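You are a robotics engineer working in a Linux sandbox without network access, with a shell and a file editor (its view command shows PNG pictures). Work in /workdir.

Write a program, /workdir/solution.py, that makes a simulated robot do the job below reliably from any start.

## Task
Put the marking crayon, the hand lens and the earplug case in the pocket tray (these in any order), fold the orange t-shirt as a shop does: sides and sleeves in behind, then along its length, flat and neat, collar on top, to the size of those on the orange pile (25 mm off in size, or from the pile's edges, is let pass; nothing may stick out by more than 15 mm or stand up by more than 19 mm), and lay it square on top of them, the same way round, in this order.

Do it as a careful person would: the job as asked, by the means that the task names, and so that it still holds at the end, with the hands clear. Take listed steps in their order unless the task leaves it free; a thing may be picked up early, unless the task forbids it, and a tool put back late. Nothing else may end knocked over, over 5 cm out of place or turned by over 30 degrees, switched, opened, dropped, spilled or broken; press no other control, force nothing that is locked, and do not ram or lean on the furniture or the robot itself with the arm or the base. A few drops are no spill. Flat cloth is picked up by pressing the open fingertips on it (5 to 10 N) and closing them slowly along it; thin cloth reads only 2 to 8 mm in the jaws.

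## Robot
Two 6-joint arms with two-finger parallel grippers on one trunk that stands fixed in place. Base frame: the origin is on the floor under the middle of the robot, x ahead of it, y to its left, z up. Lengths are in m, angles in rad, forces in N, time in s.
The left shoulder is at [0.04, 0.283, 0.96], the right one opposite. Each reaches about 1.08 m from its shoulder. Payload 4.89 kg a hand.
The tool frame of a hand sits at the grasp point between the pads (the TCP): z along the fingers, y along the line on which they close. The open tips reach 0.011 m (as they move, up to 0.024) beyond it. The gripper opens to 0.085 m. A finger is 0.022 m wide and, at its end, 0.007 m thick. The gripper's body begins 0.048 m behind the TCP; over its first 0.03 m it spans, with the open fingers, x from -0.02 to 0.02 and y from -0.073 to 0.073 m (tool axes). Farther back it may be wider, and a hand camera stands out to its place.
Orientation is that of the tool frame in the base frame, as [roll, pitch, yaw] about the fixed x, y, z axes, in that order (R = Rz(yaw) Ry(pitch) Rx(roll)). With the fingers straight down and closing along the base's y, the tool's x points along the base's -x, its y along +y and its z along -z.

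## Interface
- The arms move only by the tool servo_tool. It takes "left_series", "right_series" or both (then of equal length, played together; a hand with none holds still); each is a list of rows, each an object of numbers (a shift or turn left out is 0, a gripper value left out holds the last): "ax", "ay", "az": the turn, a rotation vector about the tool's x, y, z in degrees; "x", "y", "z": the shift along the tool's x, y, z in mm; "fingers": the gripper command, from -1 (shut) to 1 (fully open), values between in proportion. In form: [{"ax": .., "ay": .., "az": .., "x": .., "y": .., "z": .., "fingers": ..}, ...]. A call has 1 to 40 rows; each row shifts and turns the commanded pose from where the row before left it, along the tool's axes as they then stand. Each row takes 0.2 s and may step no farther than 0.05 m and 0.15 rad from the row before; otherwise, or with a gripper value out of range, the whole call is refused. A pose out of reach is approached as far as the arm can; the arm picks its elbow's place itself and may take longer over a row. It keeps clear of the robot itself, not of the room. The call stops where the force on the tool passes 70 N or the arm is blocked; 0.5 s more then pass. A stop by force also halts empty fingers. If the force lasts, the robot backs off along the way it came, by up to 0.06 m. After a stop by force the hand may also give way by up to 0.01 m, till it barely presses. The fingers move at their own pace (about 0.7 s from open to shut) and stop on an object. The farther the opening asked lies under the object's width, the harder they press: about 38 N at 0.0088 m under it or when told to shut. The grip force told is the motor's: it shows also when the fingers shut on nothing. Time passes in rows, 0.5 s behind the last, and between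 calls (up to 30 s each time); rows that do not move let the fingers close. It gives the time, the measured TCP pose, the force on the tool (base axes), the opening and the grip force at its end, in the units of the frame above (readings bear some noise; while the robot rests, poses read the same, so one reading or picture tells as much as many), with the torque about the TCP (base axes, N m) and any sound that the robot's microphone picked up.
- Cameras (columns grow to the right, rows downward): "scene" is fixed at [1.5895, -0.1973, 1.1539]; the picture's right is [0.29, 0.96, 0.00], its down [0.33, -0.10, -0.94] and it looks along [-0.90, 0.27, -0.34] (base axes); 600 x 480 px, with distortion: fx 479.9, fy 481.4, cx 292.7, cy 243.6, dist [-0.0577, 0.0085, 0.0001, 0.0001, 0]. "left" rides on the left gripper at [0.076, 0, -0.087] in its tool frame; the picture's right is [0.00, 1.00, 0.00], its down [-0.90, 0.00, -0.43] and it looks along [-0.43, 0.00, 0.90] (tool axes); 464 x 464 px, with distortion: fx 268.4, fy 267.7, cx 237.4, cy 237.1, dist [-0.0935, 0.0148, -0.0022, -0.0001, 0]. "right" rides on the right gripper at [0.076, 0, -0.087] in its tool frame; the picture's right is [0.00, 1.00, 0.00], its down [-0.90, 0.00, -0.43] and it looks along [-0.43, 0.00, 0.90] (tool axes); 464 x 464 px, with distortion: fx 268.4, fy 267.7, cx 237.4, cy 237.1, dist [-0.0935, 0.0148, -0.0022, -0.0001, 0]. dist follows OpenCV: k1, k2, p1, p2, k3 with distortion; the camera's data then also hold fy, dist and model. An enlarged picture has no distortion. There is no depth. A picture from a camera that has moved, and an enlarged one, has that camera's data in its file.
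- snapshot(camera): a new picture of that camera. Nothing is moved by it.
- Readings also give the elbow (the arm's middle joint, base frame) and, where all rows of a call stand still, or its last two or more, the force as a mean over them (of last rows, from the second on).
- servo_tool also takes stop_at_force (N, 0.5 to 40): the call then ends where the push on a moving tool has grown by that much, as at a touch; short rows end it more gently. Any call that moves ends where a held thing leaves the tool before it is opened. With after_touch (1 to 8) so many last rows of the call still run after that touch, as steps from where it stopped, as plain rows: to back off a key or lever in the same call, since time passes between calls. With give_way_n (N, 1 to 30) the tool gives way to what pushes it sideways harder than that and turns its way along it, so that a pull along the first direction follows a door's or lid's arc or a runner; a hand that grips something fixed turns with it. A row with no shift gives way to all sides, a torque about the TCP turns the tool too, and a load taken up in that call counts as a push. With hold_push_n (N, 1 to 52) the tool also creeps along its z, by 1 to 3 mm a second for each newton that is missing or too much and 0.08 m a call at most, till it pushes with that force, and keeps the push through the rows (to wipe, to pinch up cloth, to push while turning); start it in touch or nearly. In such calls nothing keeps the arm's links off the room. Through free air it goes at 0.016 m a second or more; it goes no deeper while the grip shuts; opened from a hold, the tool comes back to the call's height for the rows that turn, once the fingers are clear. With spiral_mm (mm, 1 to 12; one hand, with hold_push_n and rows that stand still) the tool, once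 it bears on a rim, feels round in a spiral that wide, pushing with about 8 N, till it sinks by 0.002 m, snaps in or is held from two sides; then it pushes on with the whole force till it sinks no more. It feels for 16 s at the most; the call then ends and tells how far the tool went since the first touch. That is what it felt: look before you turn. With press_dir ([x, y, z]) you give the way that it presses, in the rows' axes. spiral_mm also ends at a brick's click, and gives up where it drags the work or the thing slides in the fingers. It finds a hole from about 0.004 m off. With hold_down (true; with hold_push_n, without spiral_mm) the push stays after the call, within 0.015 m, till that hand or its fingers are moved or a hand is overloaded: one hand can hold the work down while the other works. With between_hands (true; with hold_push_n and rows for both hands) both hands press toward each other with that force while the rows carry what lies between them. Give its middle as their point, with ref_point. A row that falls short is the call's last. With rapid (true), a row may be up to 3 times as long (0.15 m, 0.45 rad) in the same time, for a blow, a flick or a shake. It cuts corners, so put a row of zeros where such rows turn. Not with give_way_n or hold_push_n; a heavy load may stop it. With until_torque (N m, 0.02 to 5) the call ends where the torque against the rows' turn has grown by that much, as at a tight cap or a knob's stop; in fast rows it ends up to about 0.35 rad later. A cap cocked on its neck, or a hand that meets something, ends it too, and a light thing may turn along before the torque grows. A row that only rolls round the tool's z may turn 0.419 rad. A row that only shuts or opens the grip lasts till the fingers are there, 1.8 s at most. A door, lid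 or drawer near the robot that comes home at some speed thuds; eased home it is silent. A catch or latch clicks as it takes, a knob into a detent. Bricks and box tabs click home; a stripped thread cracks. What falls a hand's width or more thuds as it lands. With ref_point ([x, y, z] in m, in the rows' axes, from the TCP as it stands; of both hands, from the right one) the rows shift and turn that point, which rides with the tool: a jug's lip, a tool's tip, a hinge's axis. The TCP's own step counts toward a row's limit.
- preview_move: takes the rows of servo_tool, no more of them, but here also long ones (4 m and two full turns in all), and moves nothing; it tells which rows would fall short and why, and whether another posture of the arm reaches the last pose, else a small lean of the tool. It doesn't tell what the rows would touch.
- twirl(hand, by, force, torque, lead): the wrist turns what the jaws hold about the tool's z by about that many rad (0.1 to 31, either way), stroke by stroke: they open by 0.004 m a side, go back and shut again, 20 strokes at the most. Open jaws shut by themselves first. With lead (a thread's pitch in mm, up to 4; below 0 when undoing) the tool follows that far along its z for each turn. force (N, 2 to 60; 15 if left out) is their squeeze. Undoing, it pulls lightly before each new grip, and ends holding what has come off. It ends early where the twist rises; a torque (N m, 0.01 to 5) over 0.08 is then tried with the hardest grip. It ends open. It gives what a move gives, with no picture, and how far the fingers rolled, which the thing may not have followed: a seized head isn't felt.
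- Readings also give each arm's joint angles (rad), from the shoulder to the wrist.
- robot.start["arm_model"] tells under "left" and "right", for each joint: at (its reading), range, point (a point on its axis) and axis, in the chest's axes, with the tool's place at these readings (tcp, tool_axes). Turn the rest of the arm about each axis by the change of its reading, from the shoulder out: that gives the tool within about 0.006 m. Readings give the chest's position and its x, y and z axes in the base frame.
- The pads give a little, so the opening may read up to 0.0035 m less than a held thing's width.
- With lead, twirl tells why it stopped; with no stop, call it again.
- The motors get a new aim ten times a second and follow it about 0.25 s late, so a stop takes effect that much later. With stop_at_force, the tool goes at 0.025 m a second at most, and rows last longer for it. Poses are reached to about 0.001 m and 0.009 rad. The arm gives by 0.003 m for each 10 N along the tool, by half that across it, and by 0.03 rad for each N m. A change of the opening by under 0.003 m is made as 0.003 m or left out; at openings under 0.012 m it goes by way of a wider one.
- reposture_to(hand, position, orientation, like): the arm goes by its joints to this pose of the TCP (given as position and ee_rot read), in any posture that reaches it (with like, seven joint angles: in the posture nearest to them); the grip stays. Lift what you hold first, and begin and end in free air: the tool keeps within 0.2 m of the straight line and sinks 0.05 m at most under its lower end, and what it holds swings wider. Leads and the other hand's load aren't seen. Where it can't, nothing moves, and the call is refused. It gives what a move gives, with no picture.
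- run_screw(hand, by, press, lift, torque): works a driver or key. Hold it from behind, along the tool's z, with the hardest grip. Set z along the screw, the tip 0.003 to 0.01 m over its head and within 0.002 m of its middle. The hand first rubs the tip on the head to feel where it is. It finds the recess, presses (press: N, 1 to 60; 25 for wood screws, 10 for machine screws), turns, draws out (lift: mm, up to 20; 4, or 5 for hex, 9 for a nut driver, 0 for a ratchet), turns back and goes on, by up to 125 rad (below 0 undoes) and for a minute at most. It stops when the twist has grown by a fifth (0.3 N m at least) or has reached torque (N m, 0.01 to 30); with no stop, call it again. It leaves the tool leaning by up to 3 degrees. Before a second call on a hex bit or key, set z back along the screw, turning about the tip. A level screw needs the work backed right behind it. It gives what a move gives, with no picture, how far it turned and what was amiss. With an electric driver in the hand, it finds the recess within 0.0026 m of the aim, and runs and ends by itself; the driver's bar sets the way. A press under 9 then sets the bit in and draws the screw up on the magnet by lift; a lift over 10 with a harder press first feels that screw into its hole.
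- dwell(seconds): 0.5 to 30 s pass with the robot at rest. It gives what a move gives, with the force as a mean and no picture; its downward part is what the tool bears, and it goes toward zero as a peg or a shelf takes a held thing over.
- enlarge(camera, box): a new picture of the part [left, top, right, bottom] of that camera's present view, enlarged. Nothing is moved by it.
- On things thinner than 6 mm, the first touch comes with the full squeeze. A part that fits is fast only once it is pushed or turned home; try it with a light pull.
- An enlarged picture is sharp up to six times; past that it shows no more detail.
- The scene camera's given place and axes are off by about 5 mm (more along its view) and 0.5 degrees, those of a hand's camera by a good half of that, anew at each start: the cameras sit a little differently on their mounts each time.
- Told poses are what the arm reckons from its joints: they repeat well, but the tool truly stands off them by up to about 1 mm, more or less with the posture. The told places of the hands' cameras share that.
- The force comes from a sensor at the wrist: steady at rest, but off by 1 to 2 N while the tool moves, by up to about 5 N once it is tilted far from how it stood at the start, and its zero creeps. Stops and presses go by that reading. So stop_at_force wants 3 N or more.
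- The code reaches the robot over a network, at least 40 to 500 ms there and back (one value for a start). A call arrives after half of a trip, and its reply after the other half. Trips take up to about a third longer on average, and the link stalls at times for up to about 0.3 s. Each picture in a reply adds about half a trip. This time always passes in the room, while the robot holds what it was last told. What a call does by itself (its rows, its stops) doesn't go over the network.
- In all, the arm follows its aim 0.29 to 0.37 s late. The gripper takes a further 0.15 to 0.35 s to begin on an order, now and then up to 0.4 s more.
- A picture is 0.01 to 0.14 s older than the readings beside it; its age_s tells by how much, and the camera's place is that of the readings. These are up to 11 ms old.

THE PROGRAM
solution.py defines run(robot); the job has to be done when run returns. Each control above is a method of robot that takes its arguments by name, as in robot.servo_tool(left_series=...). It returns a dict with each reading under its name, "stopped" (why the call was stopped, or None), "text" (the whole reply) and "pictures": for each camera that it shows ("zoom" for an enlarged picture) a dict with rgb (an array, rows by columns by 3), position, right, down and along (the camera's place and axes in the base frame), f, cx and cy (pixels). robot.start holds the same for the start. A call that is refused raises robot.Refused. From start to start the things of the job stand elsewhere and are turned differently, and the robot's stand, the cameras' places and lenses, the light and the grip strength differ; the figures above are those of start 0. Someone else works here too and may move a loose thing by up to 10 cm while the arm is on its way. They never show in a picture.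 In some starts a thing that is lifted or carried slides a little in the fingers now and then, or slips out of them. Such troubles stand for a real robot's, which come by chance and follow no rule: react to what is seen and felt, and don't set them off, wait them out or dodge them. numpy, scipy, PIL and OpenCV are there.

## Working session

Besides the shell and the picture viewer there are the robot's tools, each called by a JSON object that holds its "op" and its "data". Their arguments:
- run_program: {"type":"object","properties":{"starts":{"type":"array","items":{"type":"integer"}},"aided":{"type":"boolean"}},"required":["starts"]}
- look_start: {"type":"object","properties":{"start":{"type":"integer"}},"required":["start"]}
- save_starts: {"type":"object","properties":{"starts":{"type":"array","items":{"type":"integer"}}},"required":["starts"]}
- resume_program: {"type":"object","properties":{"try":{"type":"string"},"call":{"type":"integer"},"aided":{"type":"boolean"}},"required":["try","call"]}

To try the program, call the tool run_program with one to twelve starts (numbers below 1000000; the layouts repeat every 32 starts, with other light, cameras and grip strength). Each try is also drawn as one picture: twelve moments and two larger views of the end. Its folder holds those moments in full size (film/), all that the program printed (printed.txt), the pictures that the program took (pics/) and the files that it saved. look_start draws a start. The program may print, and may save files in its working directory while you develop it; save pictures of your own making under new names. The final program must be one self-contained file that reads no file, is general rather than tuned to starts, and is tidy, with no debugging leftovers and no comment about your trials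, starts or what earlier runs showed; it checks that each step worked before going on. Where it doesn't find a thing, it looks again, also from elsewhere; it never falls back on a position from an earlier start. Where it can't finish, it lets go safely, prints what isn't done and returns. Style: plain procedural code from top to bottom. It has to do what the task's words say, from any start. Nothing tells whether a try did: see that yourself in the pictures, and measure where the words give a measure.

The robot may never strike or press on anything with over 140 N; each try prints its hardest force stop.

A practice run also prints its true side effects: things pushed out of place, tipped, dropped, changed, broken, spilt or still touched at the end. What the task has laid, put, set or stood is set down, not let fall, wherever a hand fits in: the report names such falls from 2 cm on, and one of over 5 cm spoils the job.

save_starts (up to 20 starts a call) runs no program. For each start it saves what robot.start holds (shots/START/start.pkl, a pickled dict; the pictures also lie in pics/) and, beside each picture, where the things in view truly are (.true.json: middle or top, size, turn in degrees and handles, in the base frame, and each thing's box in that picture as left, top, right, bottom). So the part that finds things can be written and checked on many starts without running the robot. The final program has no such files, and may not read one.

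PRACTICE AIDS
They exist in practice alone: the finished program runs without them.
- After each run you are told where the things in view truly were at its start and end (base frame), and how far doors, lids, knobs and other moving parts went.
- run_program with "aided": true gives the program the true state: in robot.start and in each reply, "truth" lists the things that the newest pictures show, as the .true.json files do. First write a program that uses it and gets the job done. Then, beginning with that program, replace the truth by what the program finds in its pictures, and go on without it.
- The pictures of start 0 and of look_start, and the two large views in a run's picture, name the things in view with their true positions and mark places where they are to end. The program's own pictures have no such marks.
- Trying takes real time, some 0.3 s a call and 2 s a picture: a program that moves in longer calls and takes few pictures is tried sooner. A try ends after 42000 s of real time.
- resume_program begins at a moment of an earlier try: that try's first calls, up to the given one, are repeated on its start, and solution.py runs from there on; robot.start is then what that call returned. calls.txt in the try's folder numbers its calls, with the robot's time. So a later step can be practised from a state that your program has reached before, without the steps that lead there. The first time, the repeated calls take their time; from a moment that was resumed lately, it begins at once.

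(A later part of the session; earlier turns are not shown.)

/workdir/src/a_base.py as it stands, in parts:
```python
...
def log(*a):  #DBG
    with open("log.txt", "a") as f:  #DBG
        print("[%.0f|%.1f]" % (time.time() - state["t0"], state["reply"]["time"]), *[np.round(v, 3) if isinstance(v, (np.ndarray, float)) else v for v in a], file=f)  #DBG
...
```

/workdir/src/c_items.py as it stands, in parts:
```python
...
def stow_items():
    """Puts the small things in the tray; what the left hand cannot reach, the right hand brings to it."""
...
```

```bash
cd /workdir && cat src/c_items.py src/e_run.py
```

```text
# ---------------------------------------------------------------- the small things


def find_places():
    """Finds the table's edge, the tray and the pile."""
    state.update(middle=-0.05, tray=None, pile=None)
    for shift in OTHER_VIEWS:
        pics = look_round(shift, 0.36)
        if shift == OTHER_VIEWS[0]:
            state["edge"] = find_table_edge(pics)
        note_places(pics)
        if state["tray"] and state["pile"]:
            state["home"] = state["pile"]
            state["middle"] = state["tray"]["centre"][1] - 0.43
            log("places", state["edge"], state["tray"], state["pile"])  #DBG
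            return
    raise Trouble("the tray or the pile cannot be found")


def note_places(pics):
    state["tray"] = find_tray(pics[0]) or state["tray"]
    state["pile"] = find_pile(pics[1]) or state["pile"]


def on_table(view):
    return ((view["x"] > state["edge"] + 0.004) & (view["y"] > state["pile"]["centre"][1] - 0.18)
            & (view["y"] < state["tray"]["centre"][1] + 0.16))


def clutter_in(view, item, others):
    """What a finger must not land on beside an item."""
    mask = coloured(view, "orange") | (coloured(view, "blue") & inside(state["tray"], view["xy"], 0.01))
    for other in others:
        mask |= inside(other, view["xy"], 0.002)
    return mask & ~inside(item, view["xy"], 0.003)


def grip_for(hand, item, view, others):
    """How the hand can take an item with both fingers clear of everything else, or None."""
    clutter = view["xy"][clutter_in(view, item, others)]
    options = [(0.0, 0, item["width"])]
    if item["length"] < 0.06:
        options.append((0.0, 90, item["length"]))
    options += [(share * item["length"], 0, item["width"]) for share in (0.16, -0.16, 0.3, -0.3)]
    for room in (0.022, 0.014):
        for along, turn, width in options:
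            spot, yaw = spot_of(item, along), wrap(item["heading"] + turn, 180)
            fingers = dict(centre=spot, heading=yaw, length=0.022, width=width + room + 0.014)
            if inside(fingers, clutter, 0.003).sum() * view["res"] ** 2 < 1e-5:
                pose = level_tips(hand, spot, 0.004, yaw, width, most=22 if hand == "left" else 34)
                if pose is not None:
                    return dict(pose=pose, width=width, gap=width + room, item=item)
    return None


def holds(hand, grip):
    return abs(gap_of(hand) - grip["width"]) < 0.4 * grip["width"]


def pick_up(hand, name, grip, others):
    """Looks at the item from close by and takes it. Returns the grip, or None."""
    travel({OTHER[hand]: parking(OTHER[hand])})
    for _ in range(3):
        travel({hand: leaned(hand, raised(grip["pose"], 0.095))}, {hand: FULL_GAP})
        before = grip["item"]["centre"]
        view = top_view([picture(hand)], 0.011, box_round(before, 0.15), 0.001)
        item = find_item(view, name, on_table(view))
        grip = item and grip_for(hand, item, view, others)
        log("close", hand, name, item, grip and grip["pose"])  #DBG
        if not grip:
            return None
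        if np.linalg.norm(item["centre"] - before) < 0.025:
            break
    pose = grip["pose"]
    stopped = (move({hand: [leaned(hand, raised(pose, 0.06)), raised(pose, 0.026)]}, 0.03, {hand: grip["gap"]})
               or move({hand: [pose]}, 0.005, stop_at_force=6))
    if stopped and where(hand)[2] > pose[2] + 0.005:
        if not lies_on_cloth(view, item):
            return None
        move({hand: [raised(where(hand), 0.005)]})
    set_gaps({hand: grip["width"] - 0.009})
    if holds(hand, grip):
        move({hand: [raised(where(hand), 0.015)]})
    log("picked", st())  #DBG
    if holds(hand, grip):
        return grip
    set_gaps({hand: FULL_GAP})
    return None


def lies_on_cloth(view, item):
    rim = inside(item, view["xy"], 0.02) & ~inside(item, view["xy"], 0.006) & view["seen"]
    return rim.any() and coloured(view, "orange")[rim].mean() > 0.7


def placing_pose(hand, grip, centre, direction, floor):
    """The pose that lays the held item at a spot, its length along the given heading."""
    pose, item = grip["pose"], grip["item"]
    turn = wrap(direction - item["heading"], 180)
    for turn in sorted((turn, turn - 180, turn + 180), key=lambda t: abs(pose[3] + t)):
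        xy = centre + turned(pose[:2] - item["centre"], turn)
        place = make_pose(xy, pose[2] + floor, pose[3] + turn, turned(pose[4:], turn))
        if abs(place[3]) <= 125 and reachable(hand, place):
            return place
    return None


def carry_item(hand, grip, place):
    """Takes the held item, low over the cloth, to above its place. Tells whether it is still held."""
    over = [leaned(hand, at_height(pose, grip["pose"][2] + 0.085)) for pose in (where(hand), place)]
    for _ in range(2):
        if move({hand: over}) and holds(hand, grip):
            over = over[1:]
        else:
            break
    return holds(hand, grip)


def set_down(hand, grip, place):
    if not move({hand: [raised(place, 0.025)]}, 0.03):
        move({hand: [raised(place, -0.002)]}, 0.005, stop_at_force=4)
    log("set down", place[2], st())  #DBG
    set_gaps({hand: grip["width"] + 0.016})
    move({hand: [leaned(hand, raised(where(hand), 0.06))]}, 0.03)


def tray_has_moved(pic):
    tray = state["tray"]
    view = top_view([pic], TRAY_HEIGHT / 2, box_round(tray["centre"], 0.25))
    blue = opened(view, coloured(view, "blue"), 0.006)
    bare = opened(view, view["seen"] & (view["saturation"] < 0.25) & (view["value"] > 0.6), 0.03)
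    wrong = (blue & ~inside(tray, view["xy"], 0.018)) | (bare & inside(tray, view["xy"], -0.018))
    log("tray check", area_of(view, wrong))  #DBG
    return area_of(view, wrong) > 0.0015


def put_in_tray(name, grip):
    slot = 0.062 * (list(ITEMS).index(name) - 1)
    for _ in range(3):
        tray = state["tray"]
        centre = tray["centre"] + slot * unit(tray["heading"])
        for lean in (1.0, 0.5, 0.0):
            place = placing_pose("left", dict(grip, pose=grip["pose"] * [1, 1, 1, 1, lean, lean]), centre, tray["heading"] + 90, 0.004)
            if place is not None:
                break
        else:
            raise Trouble("the tray is out of reach")
        if not carry_item("left", grip, place):
            return
        if not tray_has_moved(picture("left")):
            break
        move({"left": [leaned("left", make_pose(tray["centre"] - [0.06, 0], 1.12, 0, (8, 0)))]})
        state["tray"] = find_tray(picture("left")) or tray
    set_down("left", grip, place)


def hand_over(grip, view, others):
    """Lays what the right hand holds on a free spot that the left hand reaches."""
    clutter = clutter_in(view, grip["item"], others) | ~view["seen"]
    room = ndimage.distance_transform_edt(~clutter) * view["res"]
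    left, right = [np.linalg.norm(view["xy"] - [0.06, 0.42 * SIDE[hand]], axis=2) for hand in HANDS]
    cost = (2 * np.maximum(left - 0.9, 0) + 30 * np.maximum(0.055 - room, 0) + 0.5 * view["y"]
            + 9 * ((view["x"] < state["edge"] + 0.05) | (left > 0.985) | (right > 0.88)))
    spot = view["xy"][np.unravel_index(np.argmin(cost), cost.shape)]
    place = placing_pose("right", grip, spot, outward_of("left", spot), 0.0)
    log("relay", spot, place)  #DBG
    if place is None:
        place = grip["pose"]
    if carry_item("right", grip, place):
        set_down("right", grip, place)


def slide_clear(item, view, others):
    """Slides an item that cannot be gripped where it lies to a freer and nearer spot, with a fingertip on it."""
    hand = "right" if item["centre"][1] < state["middle"] + 0.1 else "left"
    clutter = view["xy"][clutter_in(view, item, others)]

    def merit(step):
        room = [np.linalg.norm(clutter - item["centre"] - share * step, axis=1).min(initial=0.06) for share in (0.4, 1)]
        spot = item["centre"] + step
        reach = np.linalg.norm(spot - [0.06, 0.42 * SIDE[hand]])
        return sum(room) - max(reach - 0.9, 0) - (spot[0] < state["edge"] + 0.05)

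    step = max((0.05 * unit(angle) for angle in range(0, 360, 20)), key=merit)
    start = tips_at(hand, item["centre"], 0.03, wrap(outward_of(hand, item["centre"]), 180))
    log("slide", item, step)  #DBG
    travel({OTHER[hand]: parking(OTHER[hand])})
    travel({hand: start}, {hand: 0.0})
    if move({hand: [raised(start, -0.022)]}, 0.004, stop_at_force=3):
        move({hand: [where(hand) + np.r_[step, 0, 0, 0, 0]]}, 0.008, hold_push_n=4)


def stow_items():
    """Puts the small things in the tray; what the left hand cannot reach, the right hand brings to it."""
    misses = 0
    for _ in range(20):
        state["tag"] = "I"  #DBG
        pics = look_round(OTHER_VIEWS[misses % len(OTHER_VIEWS)])
        note_places(pics)
        view = top_view(pics, 0.012)
        found = {name: find_item(view, name, on_table(view)) for name in ITEMS}
        loose = {name: item for name, item in found.items() if item and not inside(state["tray"], item["centre"], -0.01)}
        log("items", {n: i and (np.round(i["centre"], 3).tolist(), round(i["heading"])) for n, i in found.items()}, list(loose), state["score"])  #DBG
        if not loose and all(found.values()):
            return
        misses += not loose
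        others = {name: [item for other, item in loose.items() if other != name] for name in loose}
        plans = ((hand, name, grip_for(hand, item, view, others[name])) for hand in HANDS for name, item in loose.items())
        hand, name, grip = next((plan for plan in plans if plan[2]), (None, next(iter(loose), None), None))
        if grip:
            grip = pick_up(hand, name, grip, others[name])
            if grip and hand == "left":
                put_in_tray(name, grip)
            elif grip:
                hand_over(grip, view, others[name])
            else:
                misses += 1
        elif name:
            slide_clear(loose[name], view, others[name])
    raise Trouble("not all of the small things could be put in the tray")


def run(robot):
    state.update(robot=robot, reply=robot.start, t0=time.time())
    state["aim"] = {hand: measured(hand) for hand in HANDS}
    i = int(os.getcwd().split("start")[-1]) // 32 % 12
    V.update(corner=[(0, 0), (0.004, -0.004), (0, 0)][i % 3], cyaw=[0, 0, -35][i % 3], drag=0.06 * (i // 3 % 2), turn=(0.265, 0.295)[i // 6],
             twist=-30 * (i % 2), gap=(0.04, 0.055)[i // 2 % 2], down=i % 4 == 3, skim=i % 4 != 1)
    log(i, V)
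    try:
        find_places()
        state["size"] = (0.361, 0.28)
        stow_items()
        make_room()
        spread_heap()
        state["tag"] = "A"
        fold_sides(look_at_shirt())
        state["tag"] = "B"
        strip = strip_of(look_at_shirt()); log("strip", strip)
        fold_length(strip)
        state["tag"] = "D"
        packet = packet_of(look_at_shirt(0.014)); log("packet", packet)
        state["tag"] = "P"
        bring_pile(packet)
        stack(packet)
        travel({"left": parking("left")})
        for tag in ("E", "F"):
            state["tag"] = tag
            c = state["pile"]["centre"]
            travel({"right": look_down("right", c[1], min(c[0] - 0.15, 0.7))}, {"right": FULL_GAP})
            view = top_view([picture("right")], PILE_HEIGHT + 0.012)
            cv2.imwrite(tag + ".png", np.clip(view["rgb"][..., ::-1] * 170, 0, 255).astype(np.uint8)); film(tag)
            if tag == "E":
                push_pile_home()
    except Exception:
        import traceback; log("FAIL", traceback.format_exc()[-700:], st()); film("X")
```

```bash
cd /workdir && cat src/d_cloth.py; cat tmp/t.py; cat dev/build.py
```

```text
# ---------------------------------------------------------------- handling cloth
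# Both hands hold the cloth along a line. A stage of that line is [x, y, height, heading from the right
# hand to the left, lean of the left hand (2), lean of the right hand (2)].


def stage(centre, height, direction=90.0, lean=(0.0, 0.0), right_lean=None):
    return np.r_[centre, height, direction, lean, lean if right_lean is None else right_lean]


def cloth_held():
    return all(gap_of(hand) > 0.0012 for hand in HANDS)


def pinch(spots, yaws, heights, gaps=(0.04, 0.04), leans=(0, 0), press=9):
    """Pinches up the cloth at two spots (left, right). Returns the hold, or None with both hands open again."""
    poses = {hand: level_tips(hand, spots[i], heights[i], yaws[i], gaps[i], leans[i]) for i, hand in enumerate(HANDS)}
    log("pinch", np.array(spots), yaws, poses)  #DBG
    if any(pose is None for pose in poses.values()):
        raise Trouble("the cloth lies out of reach")
    travel({hand: leaned(hand, raised(pose, 0.045)) for hand, pose in poses.items()}, dict(zip(HANDS, gaps)))
    move({hand: [pose] for hand, pose in poses.items()}, 0.025)
    if press:
        play({hand: [where(hand)] * 3 for hand in HANDS}, hold_push_n=press)
    log("down", st())  #DBG
    set_gaps({hand: 0.0 for hand in HANDS})
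    play({hand: [raised(where(hand), rise) for rise in (0.008, 0.018, 0.019, 0.02, 0.021, 0.022)] for hand in HANDS},
         {hand: [0, 0, 0.0034, 0.0034, 0, 0] for hand in HANDS})
    log("held", st())  #DBG
    if not cloth_held():
        move({hand: [raised(where(hand), -0.012)] for hand in HANDS})
        let_go(np.zeros(2))
        return None
    line = spots[0] - spots[1]
    height = np.mean([where(hand)[2] for hand in HANDS]) - TABLE - 0.022
    return dict(half=np.linalg.norm(line) / 2, twist=np.array(yaws, float) - heading(line),
                stage=stage((spots[0] + spots[1]) / 2, height, heading(line), poses["left"][4:], poses["right"][4:]))


def hold_poses(hold, at, half):
    poses = {}
    for i, hand in enumerate(HANDS):
        xy = at[:2] + SIDE[hand] * half * unit(at[3])
        poses[hand] = tips_at(hand, xy, at[2], hold["twist"][i] + at[3], at[4 + 2 * i:6 + 2 * i])
    return poses


def can_hold(hold, at):
    return all(pose is not None for pose in hold_poses(hold, at, hold["half"]).values())


def carry(hold, stages, step=0.042, half=None):
    """Takes the held line through the stages, changing the distance between the hands if half is given."""
    way, before = [], hold["stage"]
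    for goal in stages:
        count = max(1, int(np.ceil(max(np.linalg.norm((goal - before)[:3]) / step, abs(goal[3] - before[3]) / 6))))
        way += [before + (goal - before) * (i + 1) / count for i in range(count)]
        before = goal
    halves = np.linspace(hold["half"], half or hold["half"], len(way) + 1)[1:]
    poses = [hold_poses(hold, at, h) for at, h in zip(way, halves)]
    if any(pose is None for pair in poses for pose in pair.values()):
        log("UNREACHABLE", np.array(stages))  #DBG
        raise Trouble("the cloth would have to be carried out of reach")
    stopped = move({hand: [pair[hand] for pair in poses] for hand in HANDS}, 0.0495)
    if stopped or not cloth_held():
        raise Trouble("the cloth slipped or the hands were stopped")
    hold.update(stage=way[-1], half=halves[-1])


def pull_taut(hold, step, most):
    """Moves the hands apart until the cloth between them draws."""
    for _ in range(most):
        pull = (reading("right", "wrist_force") - reading("left", "wrist_force"))[:2] @ unit(hold["stage"][3]) / 2
        log("taut", hold["half"] * 2, pull)  #DBG
        if pull > 1.8:
            break
        carry(hold, [hold["stage"]], half=hold["half"] + step / 2)


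def let_go(wipe):
    """Opens both hands and draws them off the cloth, outward and up."""
    play({hand: [raised(where(hand), rise) for rise in (0.0005, 0.001, 0.0015, 0.002)] for hand in HANDS},
         {hand: 0.03 for hand in HANDS})
    move({hand: [leaned(hand, where(hand) + np.r_[wipe, rise, 0, 0, 0]) for rise in (0.012, 0.06)] for hand in HANDS}, 0.03)


def look_at_shirt(height=0.006):
    for shift in OTHER_VIEWS:
        shirt = find_shirt(look_round(shift, 0.2), height)
        film(state["tag"])  #DBG
        if shirt:
            return shirt
    raise Trouble("the shirt cannot be found")


def tray_side():
    return min(corners_of(state["tray"])[:, 1].min(), 0.62)


# ---------------------------------------------------------------- moving the pile


def look_at_pile(expected):
    for shift in OTHER_VIEWS:
        travel({"right": look_down("right", expected[1] + shift[1] / 2, min(expected[0] - 0.15, 0.7) + shift[0])}, {"right": FULL_GAP})
        pic = picture("right")
        pile = find_pile(pic, expected)
        log("pile", pile)  #DBG
        if pile:
            state["pile"] = pile
            return pile
    raise Trouble("the pile cannot be made out")


def draw_pile(goal):
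    """Slides the bare pile to a spot, with the open fingertips pressed on its middle."""
    for _ in range(3):
        centre = state["pile"]["centre"]
        if np.linalg.norm(goal - centre) < 0.012:
            return
        travel({"left": parking("left")})
        poses = [level_tips("right", spot, PILE_HEIGHT + 0.008, 0, FULL_GAP) for spot in (centre, goal)]
        start = max(poses, key=lambda pose: np.inf if pose is None else np.linalg.norm(pose[4:]))
        travel({"right": start if start is None else level_tips("right", centre, PILE_HEIGHT + 0.008, 0, FULL_GAP, np.linalg.norm(start[4:]))},
               {"right": FULL_GAP})
        play({"right": [where("right")] * 6}, hold_push_n=9)
        move({"right": [where("right") + np.r_[goal - centre, 0, 0, 0, 0]]}, 0.02, hold_push_n=9)
        log("drawn", st())  #DBG
        look_at_pile(goal)


def push_pile_home():
    """Pushes the pile back to where it stood, with the fingertips against its foot."""
    home = state["home"]
    for _ in range(5):
        pile = state["pile"]
        error = turned(home["centre"] - pile["centre"], -home["heading"])
        if np.abs(error).max() < 0.015 and abs(pile["heading"] - home["heading"]) < 12:
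            return
        sideways = abs(error[1]) > 0.015
        face = (90 if error[1] > 0 else -90) if sideways else (0 if error[0] > 0 else 180)
        local = turned(error, -face)
        local[1] = np.clip(local[1], -0.25 * local[0], 0.25 * local[0])
        way, depth = home["heading"] + face, pile["width" if sideways else "length"] / 2
        step = turned(local, way)
        touch = pile["centre"] - turned([depth + 0.008, depth * local[1] / max(local[0], 0.01)], way)
        spots = (touch - 0.035 * unit(way), touch + step + 0.004 * unit(way))
        poses = [tips_at("right", spot, 0.005, wrap(way, 180), 24 * unit(way), FULL_GAP, way, 10) for spot in spots]
        log("push", error, poses)  #DBG
        if any(pose is None for pose in poses):
            return
        travel({"right": raised(poses[0], 0.03)}, {"right": FULL_GAP})
        move({"right": [poses[0]]}, 0.015)
        move({"right": [poses[1]]}, 0.018)
        log("pushed", st())  #DBG
        move({"right": [where("right") - np.r_[0.03 * unit(way), -0.01, 0, 0, 0]]})
        look_at_pile(pile["centre"] + step)


# ---------------------------------------------------------------- folding


def make_room():
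    """Slides the pile aside if the spread shirt would not fit between it and the tray."""
    lack = SHIRT_LENGTH + 0.05 - (tray_side() - corners_of(state["pile"])[:, 1].max())
    log("lack", lack)  #DBG
    if lack > 0.012:
        draw_pile(state["pile"]["centre"] - [0, lack])
    state["middle"] = tray_side() - 0.015 - SHIRT_LENGTH / 2


def spread_heap():
    """Lifts the heap by a shoulder and the hem corner of that side, and draws it flat over the table's edge."""
    state["tag"] = "H"  #DBG
    points = look_at_shirt(0.01)["points"]
    middle = points.mean(0)
    axis = heading(np.linalg.svd(points - middle, full_matrices=False)[2][0]) % 180
    local = turned(points - middle, -axis)
    along = local[:, 0].min() + 0.112
    shoulder = middle + turned([along, local[np.abs(local[:, 0] - along) < 0.006, 1].max() - 0.034], axis)
    reach = local @ unit(-35)
    corner = middle + turned(local[reach > reach.max() - 0.025].mean(0), axis)
    corner = corner + turned(V["corner"], axis)  #DBG
    hold = pinch((corner, shoulder), (axis - 180 + V["cyaw"], axis), (0.003, 0.02), (0.028, 0.04), press=0)
    if not hold:
        return
    edge, y = state["edge"], tray_side() - 0.045 - 0.262
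    hold["twist"] = np.array([-180.0 + V["cyaw"], 0.0])
    carry(hold, [stage(hold["stage"][:2], 0.16, hold["stage"][3]), stage((edge + 0.04, y), 0.49), stage((edge - 0.13, y), 0.44)], 0.048, 0.252)
    pull_taut(hold, 0.01, 6)
    film("Ahang")  #DBG
    y = tray_side() - 0.045 - hold["half"]
    carry(hold, [stage((edge - 0.12, y), 0.1), stage((edge + 0.02, y), 0.05), stage((edge + 0.27, y), 0.025), stage((edge + 0.405, y), 0.008)], 0.048)
    let_go(np.array([0.005, 0.0]))


def fold_sides(shirt):
    """Hangs the shirt from its near fold line, so that this side falls behind, and lays it down over its far side."""
    points, width = shirt["points"], state["size"][1]
    near = shirt["points"][:, 0].min()
    way, hem = edge_line(points, 90, -near - 0.34, -near - 0.1)
    offset = np.percentile(shirt["ink"] @ unit(way + 90), 99.5) + width / 2 - PRINT_WIDTH / 2
    spots = ends_of(points, way + 90, offset, 0.017)
    log("hem", way, hem, offset)  #DBG
    hold = pinch(spots, (way - 180, way), (0.008, 0.008))
    if not hold:
        return
    x, y = state["edge"] + 0.022, tray_side() - 0.035 - hold["half"]
    far, turn = x + width, V["turn"]
    carry(hold, [stage((x + 0.1, y), 0.15), stage((x + 0.1, y), 0.4), stage((x + 0.02, y), 0.55)], 0.048, hold["half"] + 0.003)
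    pull_taut(hold, 0.005, 5)
    film("Bhang")  #DBG
    carry(hold, [stage((far + V["drag"], y), turn), stage((far, y), turn)])
    film("Bmid")  #DBG
    carry(hold, [stage((far - turn + 0.1, y), 0.1, lean=(18, 0)), stage((far - turn + 0.035, y), 0.035, lean=(25, 0)),
                 stage((far - turn - 0.005, y), 0.01, lean=(25, 0))], 0.035)
    film("Blaid")  #DBG
    let_go(np.array([-0.02, 0.0]))


def strip_of(shirt):
    """The shirt with its sides in, as a rectangle from collar to hem, and how far its sides stray from that."""
    points = shirt["points"]
    low, high = points[:, 1].min() + 0.08, points[:, 1].max() - 0.03
    near, far = edge_line(points, 180, -high, -low), edge_line(points, 0, low, high)
    way = (near[0] - 180 + far[0]) / 2 + 90
    local = turned(points, -way)
    ends = local[:, 0].min(), local[:, 0].max()
    slices = [local[np.abs(local[:, 0] - place) < 0.01, 1] for place in np.arange(ends[0] + 0.07, ends[1] - 0.02, 0.02)]
    sides = np.array([(s.min(), s.max()) for s in slices if len(s)])
    typical = np.median(sides, 0)
    log("sides", np.round((sides - typical) * 1000).astype(int).T.tolist())  #DBG
    return dict(centre=turned([np.mean(ends), typical.mean()], way), heading=way, length=ends[1] - ends[0],
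                width=typical[1] - typical[0], stray=np.abs(sides - typical).max())


def lay_from_fold(hold, centre, direction, floor):
    """Lays the shirt, which hangs from its cross fold, with its collar away from the robot."""
    length = state["size"][0]

    def at(along, height, lean=0):
        return stage(centre + along * unit(direction), floor + height, direction + 90, lean * unit(direction))

    hang = length - 0.005
    if V["skim"]:  #DBG
        carry(hold, [at(length / 2 - 0.17, hang + 0.08), at(length / 2 - 0.13, hang + 0.02), at(length / 2 + 0.005, hang + 0.015)])
    else:  #DBG
        carry(hold, [at(length / 2 - 0.17, hang + 0.08), at(length / 2, hang + 0.06)])  #DBG
    film(state["step"] + "over")  #DBG
    carry(hold, [at(length / 2 + 0.005, hang - 0.01), at(0.1 - length / 2, 0.1, 18), at(0.04 - length / 2, 0.04, 25),
                 at(0.006 - length / 2, 0.014, 25)], 0.035)
    film(state["step"] + "laid")  #DBG
    let_go(-0.02 * unit(direction))


def fold_length(strip):
    """Hangs the shirt from its cross fold line, turns it, and lays it down with the hem behind."""
    length, width = state["size"]
    along = length - 0.005 - strip["length"] / 2
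    spots = [spot_of(strip, along, side * (strip["width"] / 2 - 0.03)) for side in (-1, 1)]
    yaw = strip["heading"] - 90
    twist = np.clip((spots[0][1] + 0.05) * 230, -35, 0)
    twist = min(twist, V["twist"])  #DBG
    for _ in range(7):
        if level_tips("left", spots[0], 0.012, yaw + twist, 0.05, most=30) is None:
            spots[0] = spots[0] - 0.005 * unit(yaw)
    hold = pinch(spots, (yaw + twist, yaw), (0.012, 0.012), (V["gap"], V["gap"]), (0, 30), 10)
    if not hold:
        return
    x, y = hold["stage"][:2]
    left, right = 20 * unit(-50), 30 * unit(45)
    carry(hold, [stage((x - 0.01, y), 0.12, yaw, left, right), stage((x - 0.05, y), 0.46, yaw, left, right)], half=hold["half"] + 0.002)
    film("Dlift")  #DBG
    centre = np.array([state["edge"] + 0.03 + length / 2, min(0.07, tray_side() - 0.02 - width / 2)])
    carry(hold, [stage((x - 0.05, (y + centre[1]) / 2), 0.46, 45, left, right), stage((x - 0.05, centre[1]), 0.46)])
    film("Dhang")  #DBG
    state["step"] = "D"  #DBG
    if V["down"]:  #DBG
        e = state["edge"]  #DBG
        carry(hold, [stage((e - 0.08, centre[1]), 0.44), stage((e - 0.08, centre[1]), 0.14), stage((e + 0.03, centre[1]), 0.06), stage((e + 0.27, centre[1]), 0.016)]); let_go(np.array([0.01, 0.0])); return  #DBG
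    lay_from_fold(hold, centre, 0.0, 0.0)


def packet_of(shirt):
    """The folded shirt as a rectangle from its fold to its collar."""
    points = shirt["points"]
    low, high = points[:, 0].min() + 0.03, points[:, 0].max() - 0.07
    left, right = edge_line(points, 90, -high, -low), edge_line(points, -90, low, high)
    way = (left[0] + right[0]) / 2
    local = turned(points, -way)
    sides = np.array([edge_line(points, way + side, *sorted(np.array([low, high]) * -np.sign(side)))[1] for side in (90, -90)])
    ends = np.percentile(local[:, 0], 0.5), local[:, 0].max()
    return dict(centre=turned([np.mean(ends), (sides[0] - sides[1]) / 2], way), heading=way, length=ends[1] - ends[0],
                width=sides.sum(), stray=max(local[:, 1].max() - sides[0], -local[:, 1].min() - sides[1]))


def bring_pile(packet):
    """Slides the pile beside the folded shirt, where both hands reach over it."""
    pile = state["pile"]
    y = corners_of(packet)[:, 1].min() - 0.025 - (corners_of(pile)[:, 1].max() - pile["centre"][1])
    for x in np.arange(max(state["edge"] + 0.19, min(pile["centre"][0], 0.8)), state["edge"] + 0.08, -0.01):
        corner = np.array([x, y]) + turned([pile["length"] / 2 + 0.025, pile["width"] / 2 - 0.035], pile["heading"])
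        if tips_at("left", corner, PILE_HEIGHT + pile["length"] + 0.06, -90, most=54) is not None:
            break
    draw_pile(np.array([x, y]))


def stack(packet):
    """Hangs the folded shirt from its fold and lays it on the pile."""
    along = 0.012 - packet["length"] / 2
    if V["down"]: along = packet["length"] / 2 - 0.016  #DBG
    spots = [spot_of(packet, along, side * (packet["width"] / 2 - 0.032)) for side in (1, -1)]
    yaw = packet["heading"]
    hold = pinch(spots, (yaw - 90, yaw + 90), (0.014, 0.014), (0.045, 0.045), press=10)
    if not hold:
        return
    x, y = hold["stage"][:2]
    carry(hold, [stage((x + 0.03, y), 0.12, yaw + 90), stage((0.7, y), 0.49, yaw + 90)], half=hold["half"] + 0.002)
    film("Ehang")  #DBG
    state["step"] = "E"  #DBG
    pile = state["pile"]
    lay_from_fold(hold, spot_of(pile, 0.006), pile["heading"], PILE_HEIGHT)
import sys,glob,pickle,time; sys.path.insert(0,'/workdir/dev')
import os; os.chdir('/workdir/tmp')
from heapfit import fit,T
exec(open('/workdir/solution.py').read())
state['t0']=0; state['reply']={'time':0}
for s in (1,3,4,6,14,17,20,22,25,28,29):
    L=lambda n:pickle.load(open(f'/workdir/runs/007_start{s}/{n}.pkl','rb'))[0]
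    f,th=fit(s); c=f((0.76,0.02)); state['pile']=dict(centre=c+[0.08,-0.58],length=.4,width=.33,heading=0)
    points=find_shirt([L('heap')],0.01)['points']
    middle = points.mean(0)
    axis = heading(np.linalg.svd(points - middle, full_matrices=False)[2][0]) % 180
    local = turned(points - middle, -axis)
    along = local[:, 0].min() + 0.112
    shoulder = middle + turned([along, local[np.abs(local[:, 0] - along) < 0.006, 1].max() - 0.034], axis)
    reach = local @ unit(-35)
    corner = middle + turned(local[reach > reach.max() - 0.025].mean(0), axis)
    print(s,round(axis-th,1),np.round(turned(shoulder-f((.715,-.14)),-th)*1000),np.round(turned(corner-f((.811,.264)),-th)*1000))
for s in (0,96,192,224,288,160,32):
    P=[pickle.load(open(glob.glob(f'/workdir/runs/010_start{s}/p*_A_{h}.pkl')[0],'rb'))[0] for h in HANDS]
    state['pile']=dict(centre=np.array([.838,-.546]),length=.363,width=.285,heading=5.7)
    sh=find_shirt(P); points=sh['points']; near=points[:,0].min()
    way, hem = edge_line(points, 90, -near - 0.34, -near - 0.1)
    offset = np.percentile(sh["ink"] @ unit(way + 90), 99.5) + .14 - PRINT_WIDTH / 2
    P=[pickle.load(open(glob.glob(f'/workdir/runs/010_start{s}/p*_B_{h}.pkl')[0],'rb'))[0] for h in HANDS]
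    print(s,round(sh['area'],3),round(way,1),np.round(ends_of(points, way + 90, offset, 0.017),3).tolist(),{k:np.round(v,3).tolist() for k,v in strip_of(find_shirt(P)).items()})
import sys,re
final='--final' in sys.argv
fs=[a for a in sys.argv[1:] if not a.startswith('--')]
t=''.join(open('/workdir/src/'+f+'.py').read().rstrip('\n')+'\n' for f in fs)
if final:
    t=''.join(l for l in t.splitlines(True) if '#DBG' not in l)
    t=re.sub(r'\n{4,}','\n\n\n',t)
compile(t,'solution.py','exec')
open('/workdir/solution.py','w').write(t); print(len(t.splitlines()),'lines')
```

```bash
cd /workdir && python3 dev/build.py a_base b_vision c_items d_cloth e_run && sed -i "s|^    L=lambda n:pickle.load(open(f'/workdir/runs/007_start{s}/{n}.pkl','rb'))\[0\]|    L=lambda n:fix(pickle.load(open(f'/workdir/runs/007_start{s}/{n}.pkl','rb'))[0])|" tmp/t.py && sed -i "s|^state\['t0'\]=0.*|state['t0']=0; state['reply']={'time':0}\ndef fix(p):\n    p.setdefault('dist',[0]*5); p.setdefault('fy',p['f']); return p|" tmp/t.py && python3 tmp/t.py
```

```text
1074 lines
1 92.8 [ 6. -8.] [ 0. -2.]
3 92.7 [  0. -11.] [-4. -4.]
4 92.8 [ 1. -5.] [-5. -1.]
6 90.0 [-1.  3.] [-2. -2.]
14 92.5 [ -3. -12.] [-6. -2.]
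17 91.7 [ 4. -6.] [-0. -0.]
20 92.9 [-0. -6.] [-6.  1.]
22 92.9 [ -4. -10.] [-8. -3.]
25 93.0 [ 2. -2.] [-5.  2.]
28 93.1 [  1. -10.] [-6. -2.]
29 92.5 [-1. -0.] [-2.  1.]
0 0.268 88.1 [[0.693, 0.247], [0.673, -0.357]] {'centre': [0.822, -0.055], 'heading': 92.492, 'length': 0.691, 'width': 0.418, 'stray': 0.037}
96 0.253 91.1 [[0.703, 0.223], [0.713, -0.353]] {'centre': [0.795, -0.062], 'heading': 89.724, 'length': 0.689, 'width': 0.364, 'stray': 0.013}
192 0.262 88.8 [[0.696, 0.237], [0.683, -0.355]] {'centre': [0.829, -0.061], 'heading': 93.897, 'length': 0.672, 'width': 0.411, 'stray': 0.04}
224 0.27 88.8 [[0.696, 0.245], [0.683, -0.361]] {'centre': [0.803, -0.055], 'heading': 90.614, 'length': 0.698, 'width': 0.372, 'stray': 0.013}
288 0.274 88.9 [[0.689, 0.249], [0.677, -0.361]] {'centre': [0.794, -0.056], 'heading': 90.249, 'length': 0.695, 'width': 0.366, 'stray': 0.007}
160 0.258 91.8 [[0.678, 0.239], [0.696, -0.351]] {'centre': [0.806, 0.16], 'heading': 84.345, 'length': 0.424, 'width': 0.303, 'stray': 0.165}
32 0.2 140.4 [[0.574, -0.041], [0.904, -0.313]] {'centre': [0.775, 0.104], 'heading': 93.846, 'length': 0.392, 'width': 0.333, 'stray': 0.107}
```

```bash
cd /workdir && sed -i 's/along = local\[:, 0\].min() + 0.112/along = local[:, 0].min() + 0.117/' src/d_cloth.py && python3 - <<'E'
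p='/workdir/src/e_run.py'
t=open(p).read()
t=t.replace("""        stow_items()
""","""        try:
            stow_items()
        except Trouble as e:
            log("ITEMS FAIL", e)
""")
open(p,'w').write(t)
E
python3 dev/build.py a_base b_vision c_items d_cloth e_run && python3 -c "
L=[0,1,2,5,7,9,10,11,12,13,14,15]
print([32*i+l for i,l in enumerate(L)])" && python3 dev/fake.py 0 33 66 2>&1 | tail -8
```

```text
1077 lines
[0, 33, 66, 101, 135, 169, 202, 235, 268, 301, 334, 367]
0 sim 251 s, 181 calls, clear (np.float64(0.082), 'Dlift') unreach 0 [] slides 0 looks 6 
33 sim 297 s, 215 calls, clear (np.float64(0.096), 'Dover') unreach 0 [] slides 1 looks 10 
66 sim 256 s, 184 calls, clear (np.float64(0.082), 'Dlaid') unreach 0 [] slides 0 looks 6 
```

{"op": "run_program", "data": {"starts": [0,33,66,101,135,169,202,235,268,301,334,367], "aided": true}}

```text
start 0: the program ran to its end; ended at 245 s after 172 calls; force stops 0; side effects: wj pile was pushed out of place; wj tee is still touched; picture: runs/012_start0/film.png
truly, at the start (base frame, m): marking crayon middle [0.669, -0.332, 0.748], turned -85.0 degrees; pocket tray top [0.783, 0.384, 0.744], turned -75.0 degrees; hand lens middle [0.999, -0.247, 0.749], turned -101.0 degrees; earplug case middle [0.82, -0.288, 0.75], turned -13.0 degrees; orange t-shirt middle [0.755, 0.019, 0.758], its own corners (two of the hem, then the upper outer ends) [[0.799, 0.279, 0.742], [0.816, 0.214, 0.742], [0.855, 0.137, 0.773], [0.681, 0.019, 0.768]], the middle of its top edge [0.793, -0.131, 0.755], 28% lying open; pocket tray middle [0.783, 0.384, 0.755], turned -75.0 degrees
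truly, at the end (base frame, m): marking crayon middle [0.723, 0.371, 0.752], turned -165.0 degrees; pocket tray top [0.783, 0.384, 0.744], turned -75.0 degrees; hand lens middle [0.629, -0.271, 0.769], turned -135.0 degrees; earplug case middle [0.632, -0.275, 0.75], turned -44.0 degrees; orange t-shirt middle [0.447, -0.356, 0.934], its own corners (two of the hem, then the upper outer ends) [[0.464, -0.338, 0.749], [0.375, -0.559, 0.665], [0.445, -0.466, 0.694], [0.448, -0.203, 1.086]], the middle of its top edge [0.488, -0.312, 0.996], 11% lying open

start 33: the program ran to its end; ended at 378 s after 236 calls; force stops 0; side effects: wj pile was pushed out of place; picture: runs/012_start33/film.png
truly, at the start (base frame, m): marking crayon middle [0.757, -0.277, 0.748], turned -32.0 degrees; pocket tray top [0.79, 0.437, 0.744], turned -81.0 degrees; hand lens middle [1.082, -0.188, 0.749], turned 72.0 degrees; earplug case middle [0.914, -0.211, 0.75], turned -118.0 degrees; orange t-shirt middle [0.785, 0.069, 0.758], its own corners (two of the hem, then the upper outer ends) [[0.843, 0.326, 0.742], [0.857, 0.26, 0.742], [0.891, 0.182, 0.773], [0.712, 0.074, 0.768]], the middle of its top edge [0.815, -0.082, 0.755], 28% lying open; pocket tray middle [0.79, 0.437, 0.755], turned -81.0 degrees
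truly, at the end (base frame, m): marking crayon middle [0.727, 0.426, 0.752], turned -172.0 degrees; pocket tray top [0.79, 0.437, 0.744], turned -81.0 degrees; hand lens middle [1.043, -0.205, 0.749], turned 73.0 degrees; earplug case middle [0.681, 0.063, 0.75], turned 63.0 degrees; orange t-shirt middle [0.777, 0.15, 0.758], its own corners (two of the hem, then the upper outer ends) [[0.927, 0.269, 0.742], [0.79, 0.037, 0.742], [0.854, 0.071, 0.76], [0.915, 0.15, 0.741]], the middle of its top edge [0.928, 0.071, 0.751], 28% lying open; folded orange t-shirt middle [0.774, -0.117, 0.769], turned -89.0 degrees; folded orange t-shirt middle [0.78, -0.112, 0.749], turned -91.0 degrees

start 66: the program ran to its end; ended at 353 s after 231 calls; force stops 0; side effects: wj pile was pushed out of place; picture: runs/012_start66/film.png
truly, at the start (base frame, m): marking crayon middle [0.684, -0.238, 0.748], turned -107.0 degrees; pocket tray top [0.789, 0.451, 0.744], turned -117.0 degrees; hand lens middle [0.913, -0.162, 0.749], turned -80.0 degrees; earplug case middle [0.801, -0.269, 0.75], turned 24.0 degrees; orange t-shirt middle [0.836, 0.035, 0.758], its own corners (two of the hem, then the upper outer ends) [[0.928, 0.282, 0.742], [0.933, 0.215, 0.742], [0.957, 0.133, 0.773], [0.764, 0.049, 0.768]], the middle of its top edge [0.846, -0.119, 0.755], 28% lying open; folded orange t-shirt middle [0.799, -0.506, 0.769], turned -91.0 degrees; folded orange t-shirt middle [0.805, -0.504, 0.749], turned -94.0 degrees; pocket tray middle [0.789, 0.451, 0.755], turned -117.0 degrees
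truly, at the end (base frame, m): marking crayon middle [0.731, 0.472, 0.752], turned -27.0 degrees; pocket tray top [0.789, 0.451, 0.744], turned -117.0 degrees; hand lens middle [1.013, -0.152, 0.749], turned -48.0 degrees; earplug case middle [0.644, 0.001, 0.75], turned -99.0 degrees; orange t-shirt middle [0.781, 0.096, 0.754], its own corners (two of the hem, then the upper outer ends) [[0.828, 0.13, 0.75], [0.787, -0.029, 0.751], [0.92, 0.009, 0.741], [0.915, 0.118, 0.741]], the middle of its top edge [1.004, 0.074, 0.742], 31% lying open; folded orange t-shirt middle [0.769, -0.177, 0.769], turned -89.0 degrees; folded orange t-shirt middle [0.775, -0.173, 0.749], turned -92.0 degrees

start 101: the program ran to its end; ended at 283 s after 158 calls; force stops 0; side effects: wj pile was pushed out of place; picture: runs/012_start101/film.png
truly, at the start (base frame, m): marking crayon middle [0.685, -0.029, 0.748], turned 169.0 degrees; pocket tray top [0.777, 0.714, 0.744], turned -83.0 degrees; hand lens middle [0.959, 0.025, 0.749], turned 127.0 degrees; earplug case middle [0.875, 0.041, 0.75], turned 15.0 degrees; orange t-shirt middle [0.772, 0.305, 0.758], its own corners (two of the hem, then the upper outer ends) [[0.825, 0.563, 0.742], [0.84, 0.497, 0.742], [0.876, 0.42, 0.773], [0.699, 0.308, 0.768]], the middle of its top edge [0.805, 0.154, 0.755], 28% lying open
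truly, at the end (base frame, m): marking crayon middle [0.712, 0.702, 0.752], turned 7.0 degrees; pocket tray top [0.777, 0.714, 0.744], turned -83.0 degrees; hand lens middle [0.837, 0.724, 0.753], turned -177.0 degrees; earplug case middle [0.774, 0.713, 0.754], turned -83.0 degrees; orange t-shirt middle [0.7, 0.069, 0.749], its own corners (two of the hem, then the upper outer ends) [[0.552, 0.196, 0.724], [0.57, -0.117, 0.751], [0.596, 0.006, 0.75], [0.595, 0.096, 0.745]], the middle of its top edge [0.562, 0.062, 0.708], 32% lying open; pocket tray middle [0.777, 0.714, 0.755], turned -83.0 degrees

start 135: the program ran to its end; ended at 279 s after 185 calls; force stops 2, the hardest at 106 N; side effects: wj tee is still touched; picture: runs/012_start135/film.png
truly, at the start (base frame, m): marking crayon middle [0.691, -0.407, 0.748], turned 162.0 degrees; pocket tray top [0.768, 0.293, 0.744], turned -74.0 degrees; hand lens middle [0.879, -0.386, 0.749], turned -143.0 degrees; earplug case middle [0.877, -0.456, 0.75], turned 3.0 degrees; orange t-shirt middle [0.749, -0.094, 0.758], its own corners (two of the hem, then the upper outer ends) [[0.8, 0.165, 0.742], [0.816, 0.099, 0.742], [0.852, 0.022, 0.773], [0.675, -0.091, 0.768]], the middle of its top edge [0.783, -0.244, 0.755], 28% lying open; pocket tray middle [0.768, 0.293, 0.755], turned -74.0 degrees; folded orange t-shirt middle [0.834, -0.687, 0.769], turned -87.0 degrees; folded orange t-shirt middle [0.838, -0.68, 0.749], turned -89.0 degrees
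truly, at the end (base frame, m): marking crayon middle [0.707, 0.267, 0.752], turned 16.0 degrees; pocket tray top [0.768, 0.293, 0.744], turned -74.0 degrees; hand lens middle [0.648, -0.197, 0.769], turned -142.0 degrees; earplug case middle [0.649, -0.19, 0.75], turned 131.0 degrees; orange t-shirt middle [0.439, -0.493, 0.931], its own corners (two of the hem, then the upper outer ends) [[0.39, -0.496, 0.747], [0.361, -0.656, 0.633], [0.387, -0.611, 0.718], [0.445, -0.312, 1.084]], the middle of its top edge [0.476, -0.506, 1.01], 13% lying open

start 169: the program ran to its end; ended at 331 s after 177 calls; force stops 1, the hardest at 147 N; side effects: none; picture: runs/012_start169/film.png
truly, at the start (base frame, m): marking crayon middle [0.686, -0.306, 0.748], turned -49.0 degrees; pocket tray top [0.8, 0.397, 0.744], turned -66.0 degrees; hand lens middle [0.929, -0.278, 0.749], turned 66.0 degrees; earplug case middle [0.879, -0.34, 0.75], turned 4.0 degrees; orange t-shirt middle [0.796, 0.012, 0.758], its own corners (two of the hem, then the upper outer ends) [[0.854, 0.269, 0.742], [0.867, 0.203, 0.742], [0.902, 0.125, 0.773], [0.723, 0.016, 0.768]], the middle of its top edge [0.827, -0.139, 0.755], 28% lying open
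truly, at the end (base frame, m): marking crayon middle [0.738, 0.366, 0.752], turned -156.0 degrees; pocket tray top [0.8, 0.397, 0.744], turned -66.0 degrees; hand lens middle [1.006, -0.203, 0.752], turned -87.0 degrees; orange t-shirt middle [0.82, -0.146, 0.746], its own corners (two of the hem, then the upper outer ends) [[0.996, 0.142, 0.747], [0.624, 0.193, 0.749], [0.551, -0.319, 0.665], [0.948, -0.142, 0.762]], the middle of its top edge [0.811, -0.26, 0.742], 65% lying open

start 202: the program ran to its end; ended at 175 s after 112 calls; force stops 0; side effects: wj tee is still touched; picture: runs/012_start202/film.png
truly, at the start (base frame, m): marking crayon middle [0.678, -0.254, 0.748], turned -176.0 degrees; pocket tray top [0.889, 0.427, 0.744], turned -73.0 degrees; hand lens middle [0.989, -0.251, 0.749], turned -124.0 degrees; earplug case middle [0.745, -0.267, 0.75], turned 23.0 degrees; orange t-shirt middle [0.811, 0.061, 0.758], its own corners (two of the hem, then the upper outer ends) [[0.868, 0.318, 0.742], [0.882, 0.253, 0.742], [0.917, 0.174, 0.773], [0.738, 0.065, 0.768]], the middle of its top edge [0.842, -0.09, 0.755], 28% lying open; folded orange t-shirt middle [0.823, -0.528, 0.769], turned -87.0 degrees; folded orange t-shirt middle [0.827, -0.522, 0.749], turned -90.0 degrees
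truly, at the end (base frame, m): marking crayon middle [0.825, 0.409, 0.752], turned -163.0 degrees; pocket tray top [0.889, 0.427, 0.744], turned -73.0 degrees; hand lens middle [0.942, 0.449, 0.753], turned -163.0 degrees; earplug case middle [0.893, 0.428, 0.754], turned 107.0 degrees; orange t-shirt middle [0.447, -0.207, 0.924], its own corners (two of the hem, then the upper outer ends) [[0.425, -0.087, 0.755], [0.488, -0.123, 0.588], [0.438, -0.278, 0.671], [0.434, -0.133, 1.101]], the middle of its top edge [0.504, -0.224, 1.003], 9% lying open

start 235: the program ran to its end; ended at 294 s after 170 calls; force stops 0; side effects: wj tee is still touched; picture: runs/012_start235/film.png
truly, at the start (base frame, m): marking crayon middle [0.707, -0.424, 0.748], turned -106.0 degrees; pocket tray top [0.742, 0.347, 0.744], turned -69.0 degrees; hand lens middle [0.938, -0.396, 0.749], turned 65.0 degrees; earplug case middle [0.83, -0.425, 0.75], turned -43.0 degrees; orange t-shirt middle [0.741, -0.042, 0.758], its own corners (two of the hem, then the upper outer ends) [[0.804, 0.215, 0.742], [0.816, 0.148, 0.742], [0.849, 0.069, 0.773], [0.668, -0.036, 0.768]], the middle of its top edge [0.768, -0.193, 0.755], 28% lying open
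truly, at the end (base frame, m): marking crayon middle [0.68, 0.327, 0.752], turned -160.0 degrees; pocket tray top [0.742, 0.347, 0.744], turned -69.0 degrees; hand lens middle [0.633, -0.297, 0.769], turned 46.0 degrees; earplug case middle [0.63, -0.291, 0.75], turned -46.0 degrees; orange t-shirt middle [0.46, -0.315, 0.711], its own corners (two of the hem, then the upper outer ends) [[0.432, -0.215, 0.534], [0.439, -0.253, 0.382], [0.478, -0.421, 0.466], [0.444, -0.221, 0.887]], the middle of its top edge [0.505, -0.326, 0.782], 9% lying open; pocket tray middle [0.742, 0.347, 0.755], turned -69.0 degrees

start 268: the program ran to its end; ended at 302 s after 178 calls; force stops 0; side effects: wj pile was pushed out of place; picture: runs/012_start268/film.png
truly, at the start (base frame, m): marking crayon middle [0.636, -0.243, 0.748], turned -142.0 degrees; pocket tray top [0.781, 0.4, 0.744], turned -68.0 degrees; hand lens middle [0.947, -0.296, 0.749], turned -124.0 degrees; earplug case middle [0.733, -0.328, 0.75], turned 46.0 degrees; orange t-shirt middle [0.772, 0.005, 0.758], its own corners (two of the hem, then the upper outer ends) [[0.825, 0.263, 0.742], [0.839, 0.197, 0.742], [0.876, 0.12, 0.773], [0.698, 0.008, 0.768]], the middle of its top edge [0.805, -0.146, 0.755], 28% lying open; pocket tray middle [0.781, 0.4, 0.755], turned -68.0 degrees; folded orange t-shirt middle [0.863, -0.597, 0.769], turned -85.0 degrees; folded orange t-shirt middle [0.866, -0.587, 0.749], turned -87.0 degrees
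truly, at the end (base frame, m): marking crayon middle [0.721, 0.375, 0.752], turned -158.0 degrees; pocket tray top [0.781, 0.4, 0.744], turned -68.0 degrees; hand lens middle [0.836, 0.422, 0.753], turned -158.0 degrees; earplug case middle [0.78, 0.398, 0.754], turned 113.0 degrees; orange t-shirt middle [0.774, 0.088, 0.757], its own corners (two of the hem, then the upper outer ends) [[0.863, 0.263, 0.742], [0.815, -0.049, 0.745], [0.9, 0.005, 0.747], [0.893, 0.211, 0.741]], the middle of its top edge [0.966, 0.066, 0.744], 32% lying open

start 301: the program ran to its end; ended at 333 s after 221 calls; force stops 0; side effects: wj pile was pushed out of place; picture: runs/012_start301/film.png
truly, at the start (base frame, m): marking crayon middle [0.665, -0.256, 0.748], turned -56.0 degrees; pocket tray top [0.819, 0.378, 0.744], turned -101.0 degrees; hand lens middle [1.018, -0.244, 0.749], turned -169.0 degrees; earplug case middle [0.891, -0.265, 0.75], turned 110.0 degrees; orange t-shirt middle [0.767, 0.023, 0.758], its own corners (two of the hem, then the upper outer ends) [[0.817, 0.282, 0.742], [0.833, 0.216, 0.742], [0.87, 0.139, 0.773], [0.693, 0.025, 0.768]], the middle of its top edge [0.802, -0.128, 0.755], 28% lying open; pocket tray middle [0.819, 0.378, 0.755], turned -101.0 degrees
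truly, at the end (base frame, m): marking crayon middle [0.758, 0.383, 0.752], turned -12.0 degrees; pocket tray top [0.819, 0.378, 0.744], turned -101.0 degrees; hand lens middle [1.055, -0.236, 0.749], turned -164.0 degrees; earplug case middle [1.033, -0.267, 0.75], turned 106.0 degrees; orange t-shirt middle [0.773, 0.073, 0.754], its own corners (two of the hem, then the upper outer ends) [[0.855, 0.248, 0.742], [0.816, -0.046, 0.748], [0.846, -0.039, 0.741], [0.862, 0.171, 0.741]], the middle of its top edge [0.977, 0.085, 0.742], 37% lying open

start 334: the program ran to its end; ended at 207 s after 133 calls; force stops 0; side effects: wj pile was pushed out of place; picture: runs/012_start334/film.png
truly, at the start (base frame, m): marking crayon middle [0.662, -0.17, 0.748], turned -59.0 degrees; pocket tray top [0.841, 0.492, 0.744], turned -83.0 degrees; hand lens middle [0.88, -0.125, 0.749], turned 170.0 degrees; earplug case middle [0.803, -0.204, 0.75], turned -18.0 degrees; orange t-shirt middle [0.749, 0.106, 0.758], its own corners (two of the hem, then the upper outer ends) [[0.791, 0.367, 0.742], [0.809, 0.302, 0.742], [0.848, 0.226, 0.773], [0.675, 0.106, 0.768]], the middle of its top edge [0.789, -0.043, 0.755], 28% lying open; folded orange t-shirt middle [0.892, -0.451, 0.769], turned -94.0 degrees; folded orange t-shirt middle [0.897, -0.452, 0.749], turned -96.0 degrees; pocket tray middle [0.841, 0.492, 0.755], turned -83.0 degrees
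truly, at the end (base frame, m): marking crayon middle [0.777, 0.487, 0.752], turned -173.0 degrees; pocket tray top [0.841, 0.492, 0.744], turned -83.0 degrees; hand lens middle [0.904, 0.499, 0.753], turned 179.0 degrees; earplug case middle [0.84, 0.493, 0.754], turned -83.0 degrees; orange t-shirt middle [0.767, 0.059, 0.755], its own corners (two of the hem, then the upper outer ends) [[0.838, 0.263, 0.744], [0.798, -0.072, 0.745], [0.906, -0.043, 0.744], [0.861, 0.145, 0.741]], the middle of its top edge [0.951, 0.026, 0.742], 36% lying open

start 367: the program ran to its end; ended at 394 s after 234 calls; force stops 0; side effects: none; picture: runs/012_start367/film.png
truly, at the start (base frame, m): marking crayon middle [0.636, -0.243, 0.748], turned 43.0 degrees; pocket tray top [0.744, 0.358, 0.744], turned -82.0 degrees; hand lens middle [0.922, -0.345, 0.749], turned -81.0 degrees; earplug case middle [0.697, -0.37, 0.75], turned -176.0 degrees; orange t-shirt middle [0.778, 0.022, 0.758], its own corners (two of the hem, then the upper outer ends) [[0.821, 0.282, 0.742], [0.839, 0.217, 0.742], [0.877, 0.141, 0.773], [0.704, 0.022, 0.768]], the middle of its top edge [0.817, -0.127, 0.755], 28% lying open; pocket tray middle [0.744, 0.358, 0.755], turned -82.0 degrees
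truly, at the end (base frame, m): marking crayon middle [0.702, 0.37, 0.752], turned 1.0 degrees; pocket tray top [0.768, 0.376, 0.744], turned -92.0 degrees; hand lens middle [0.827, 0.378, 0.753], turned -175.0 degrees; earplug case middle [0.775, -0.162, 0.75], turned 174.0 degrees; orange t-shirt middle [0.705, 0.089, 0.752], its own corners (two of the hem, then the upper outer ends) [[0.588, 0.234, 0.773], [0.58, -0.089, 0.757], [0.595, 0.0, 0.763], [0.609, 0.166, 0.75]], the middle of its top edge [0.553, 0.115, 0.706], 34% lying open
```

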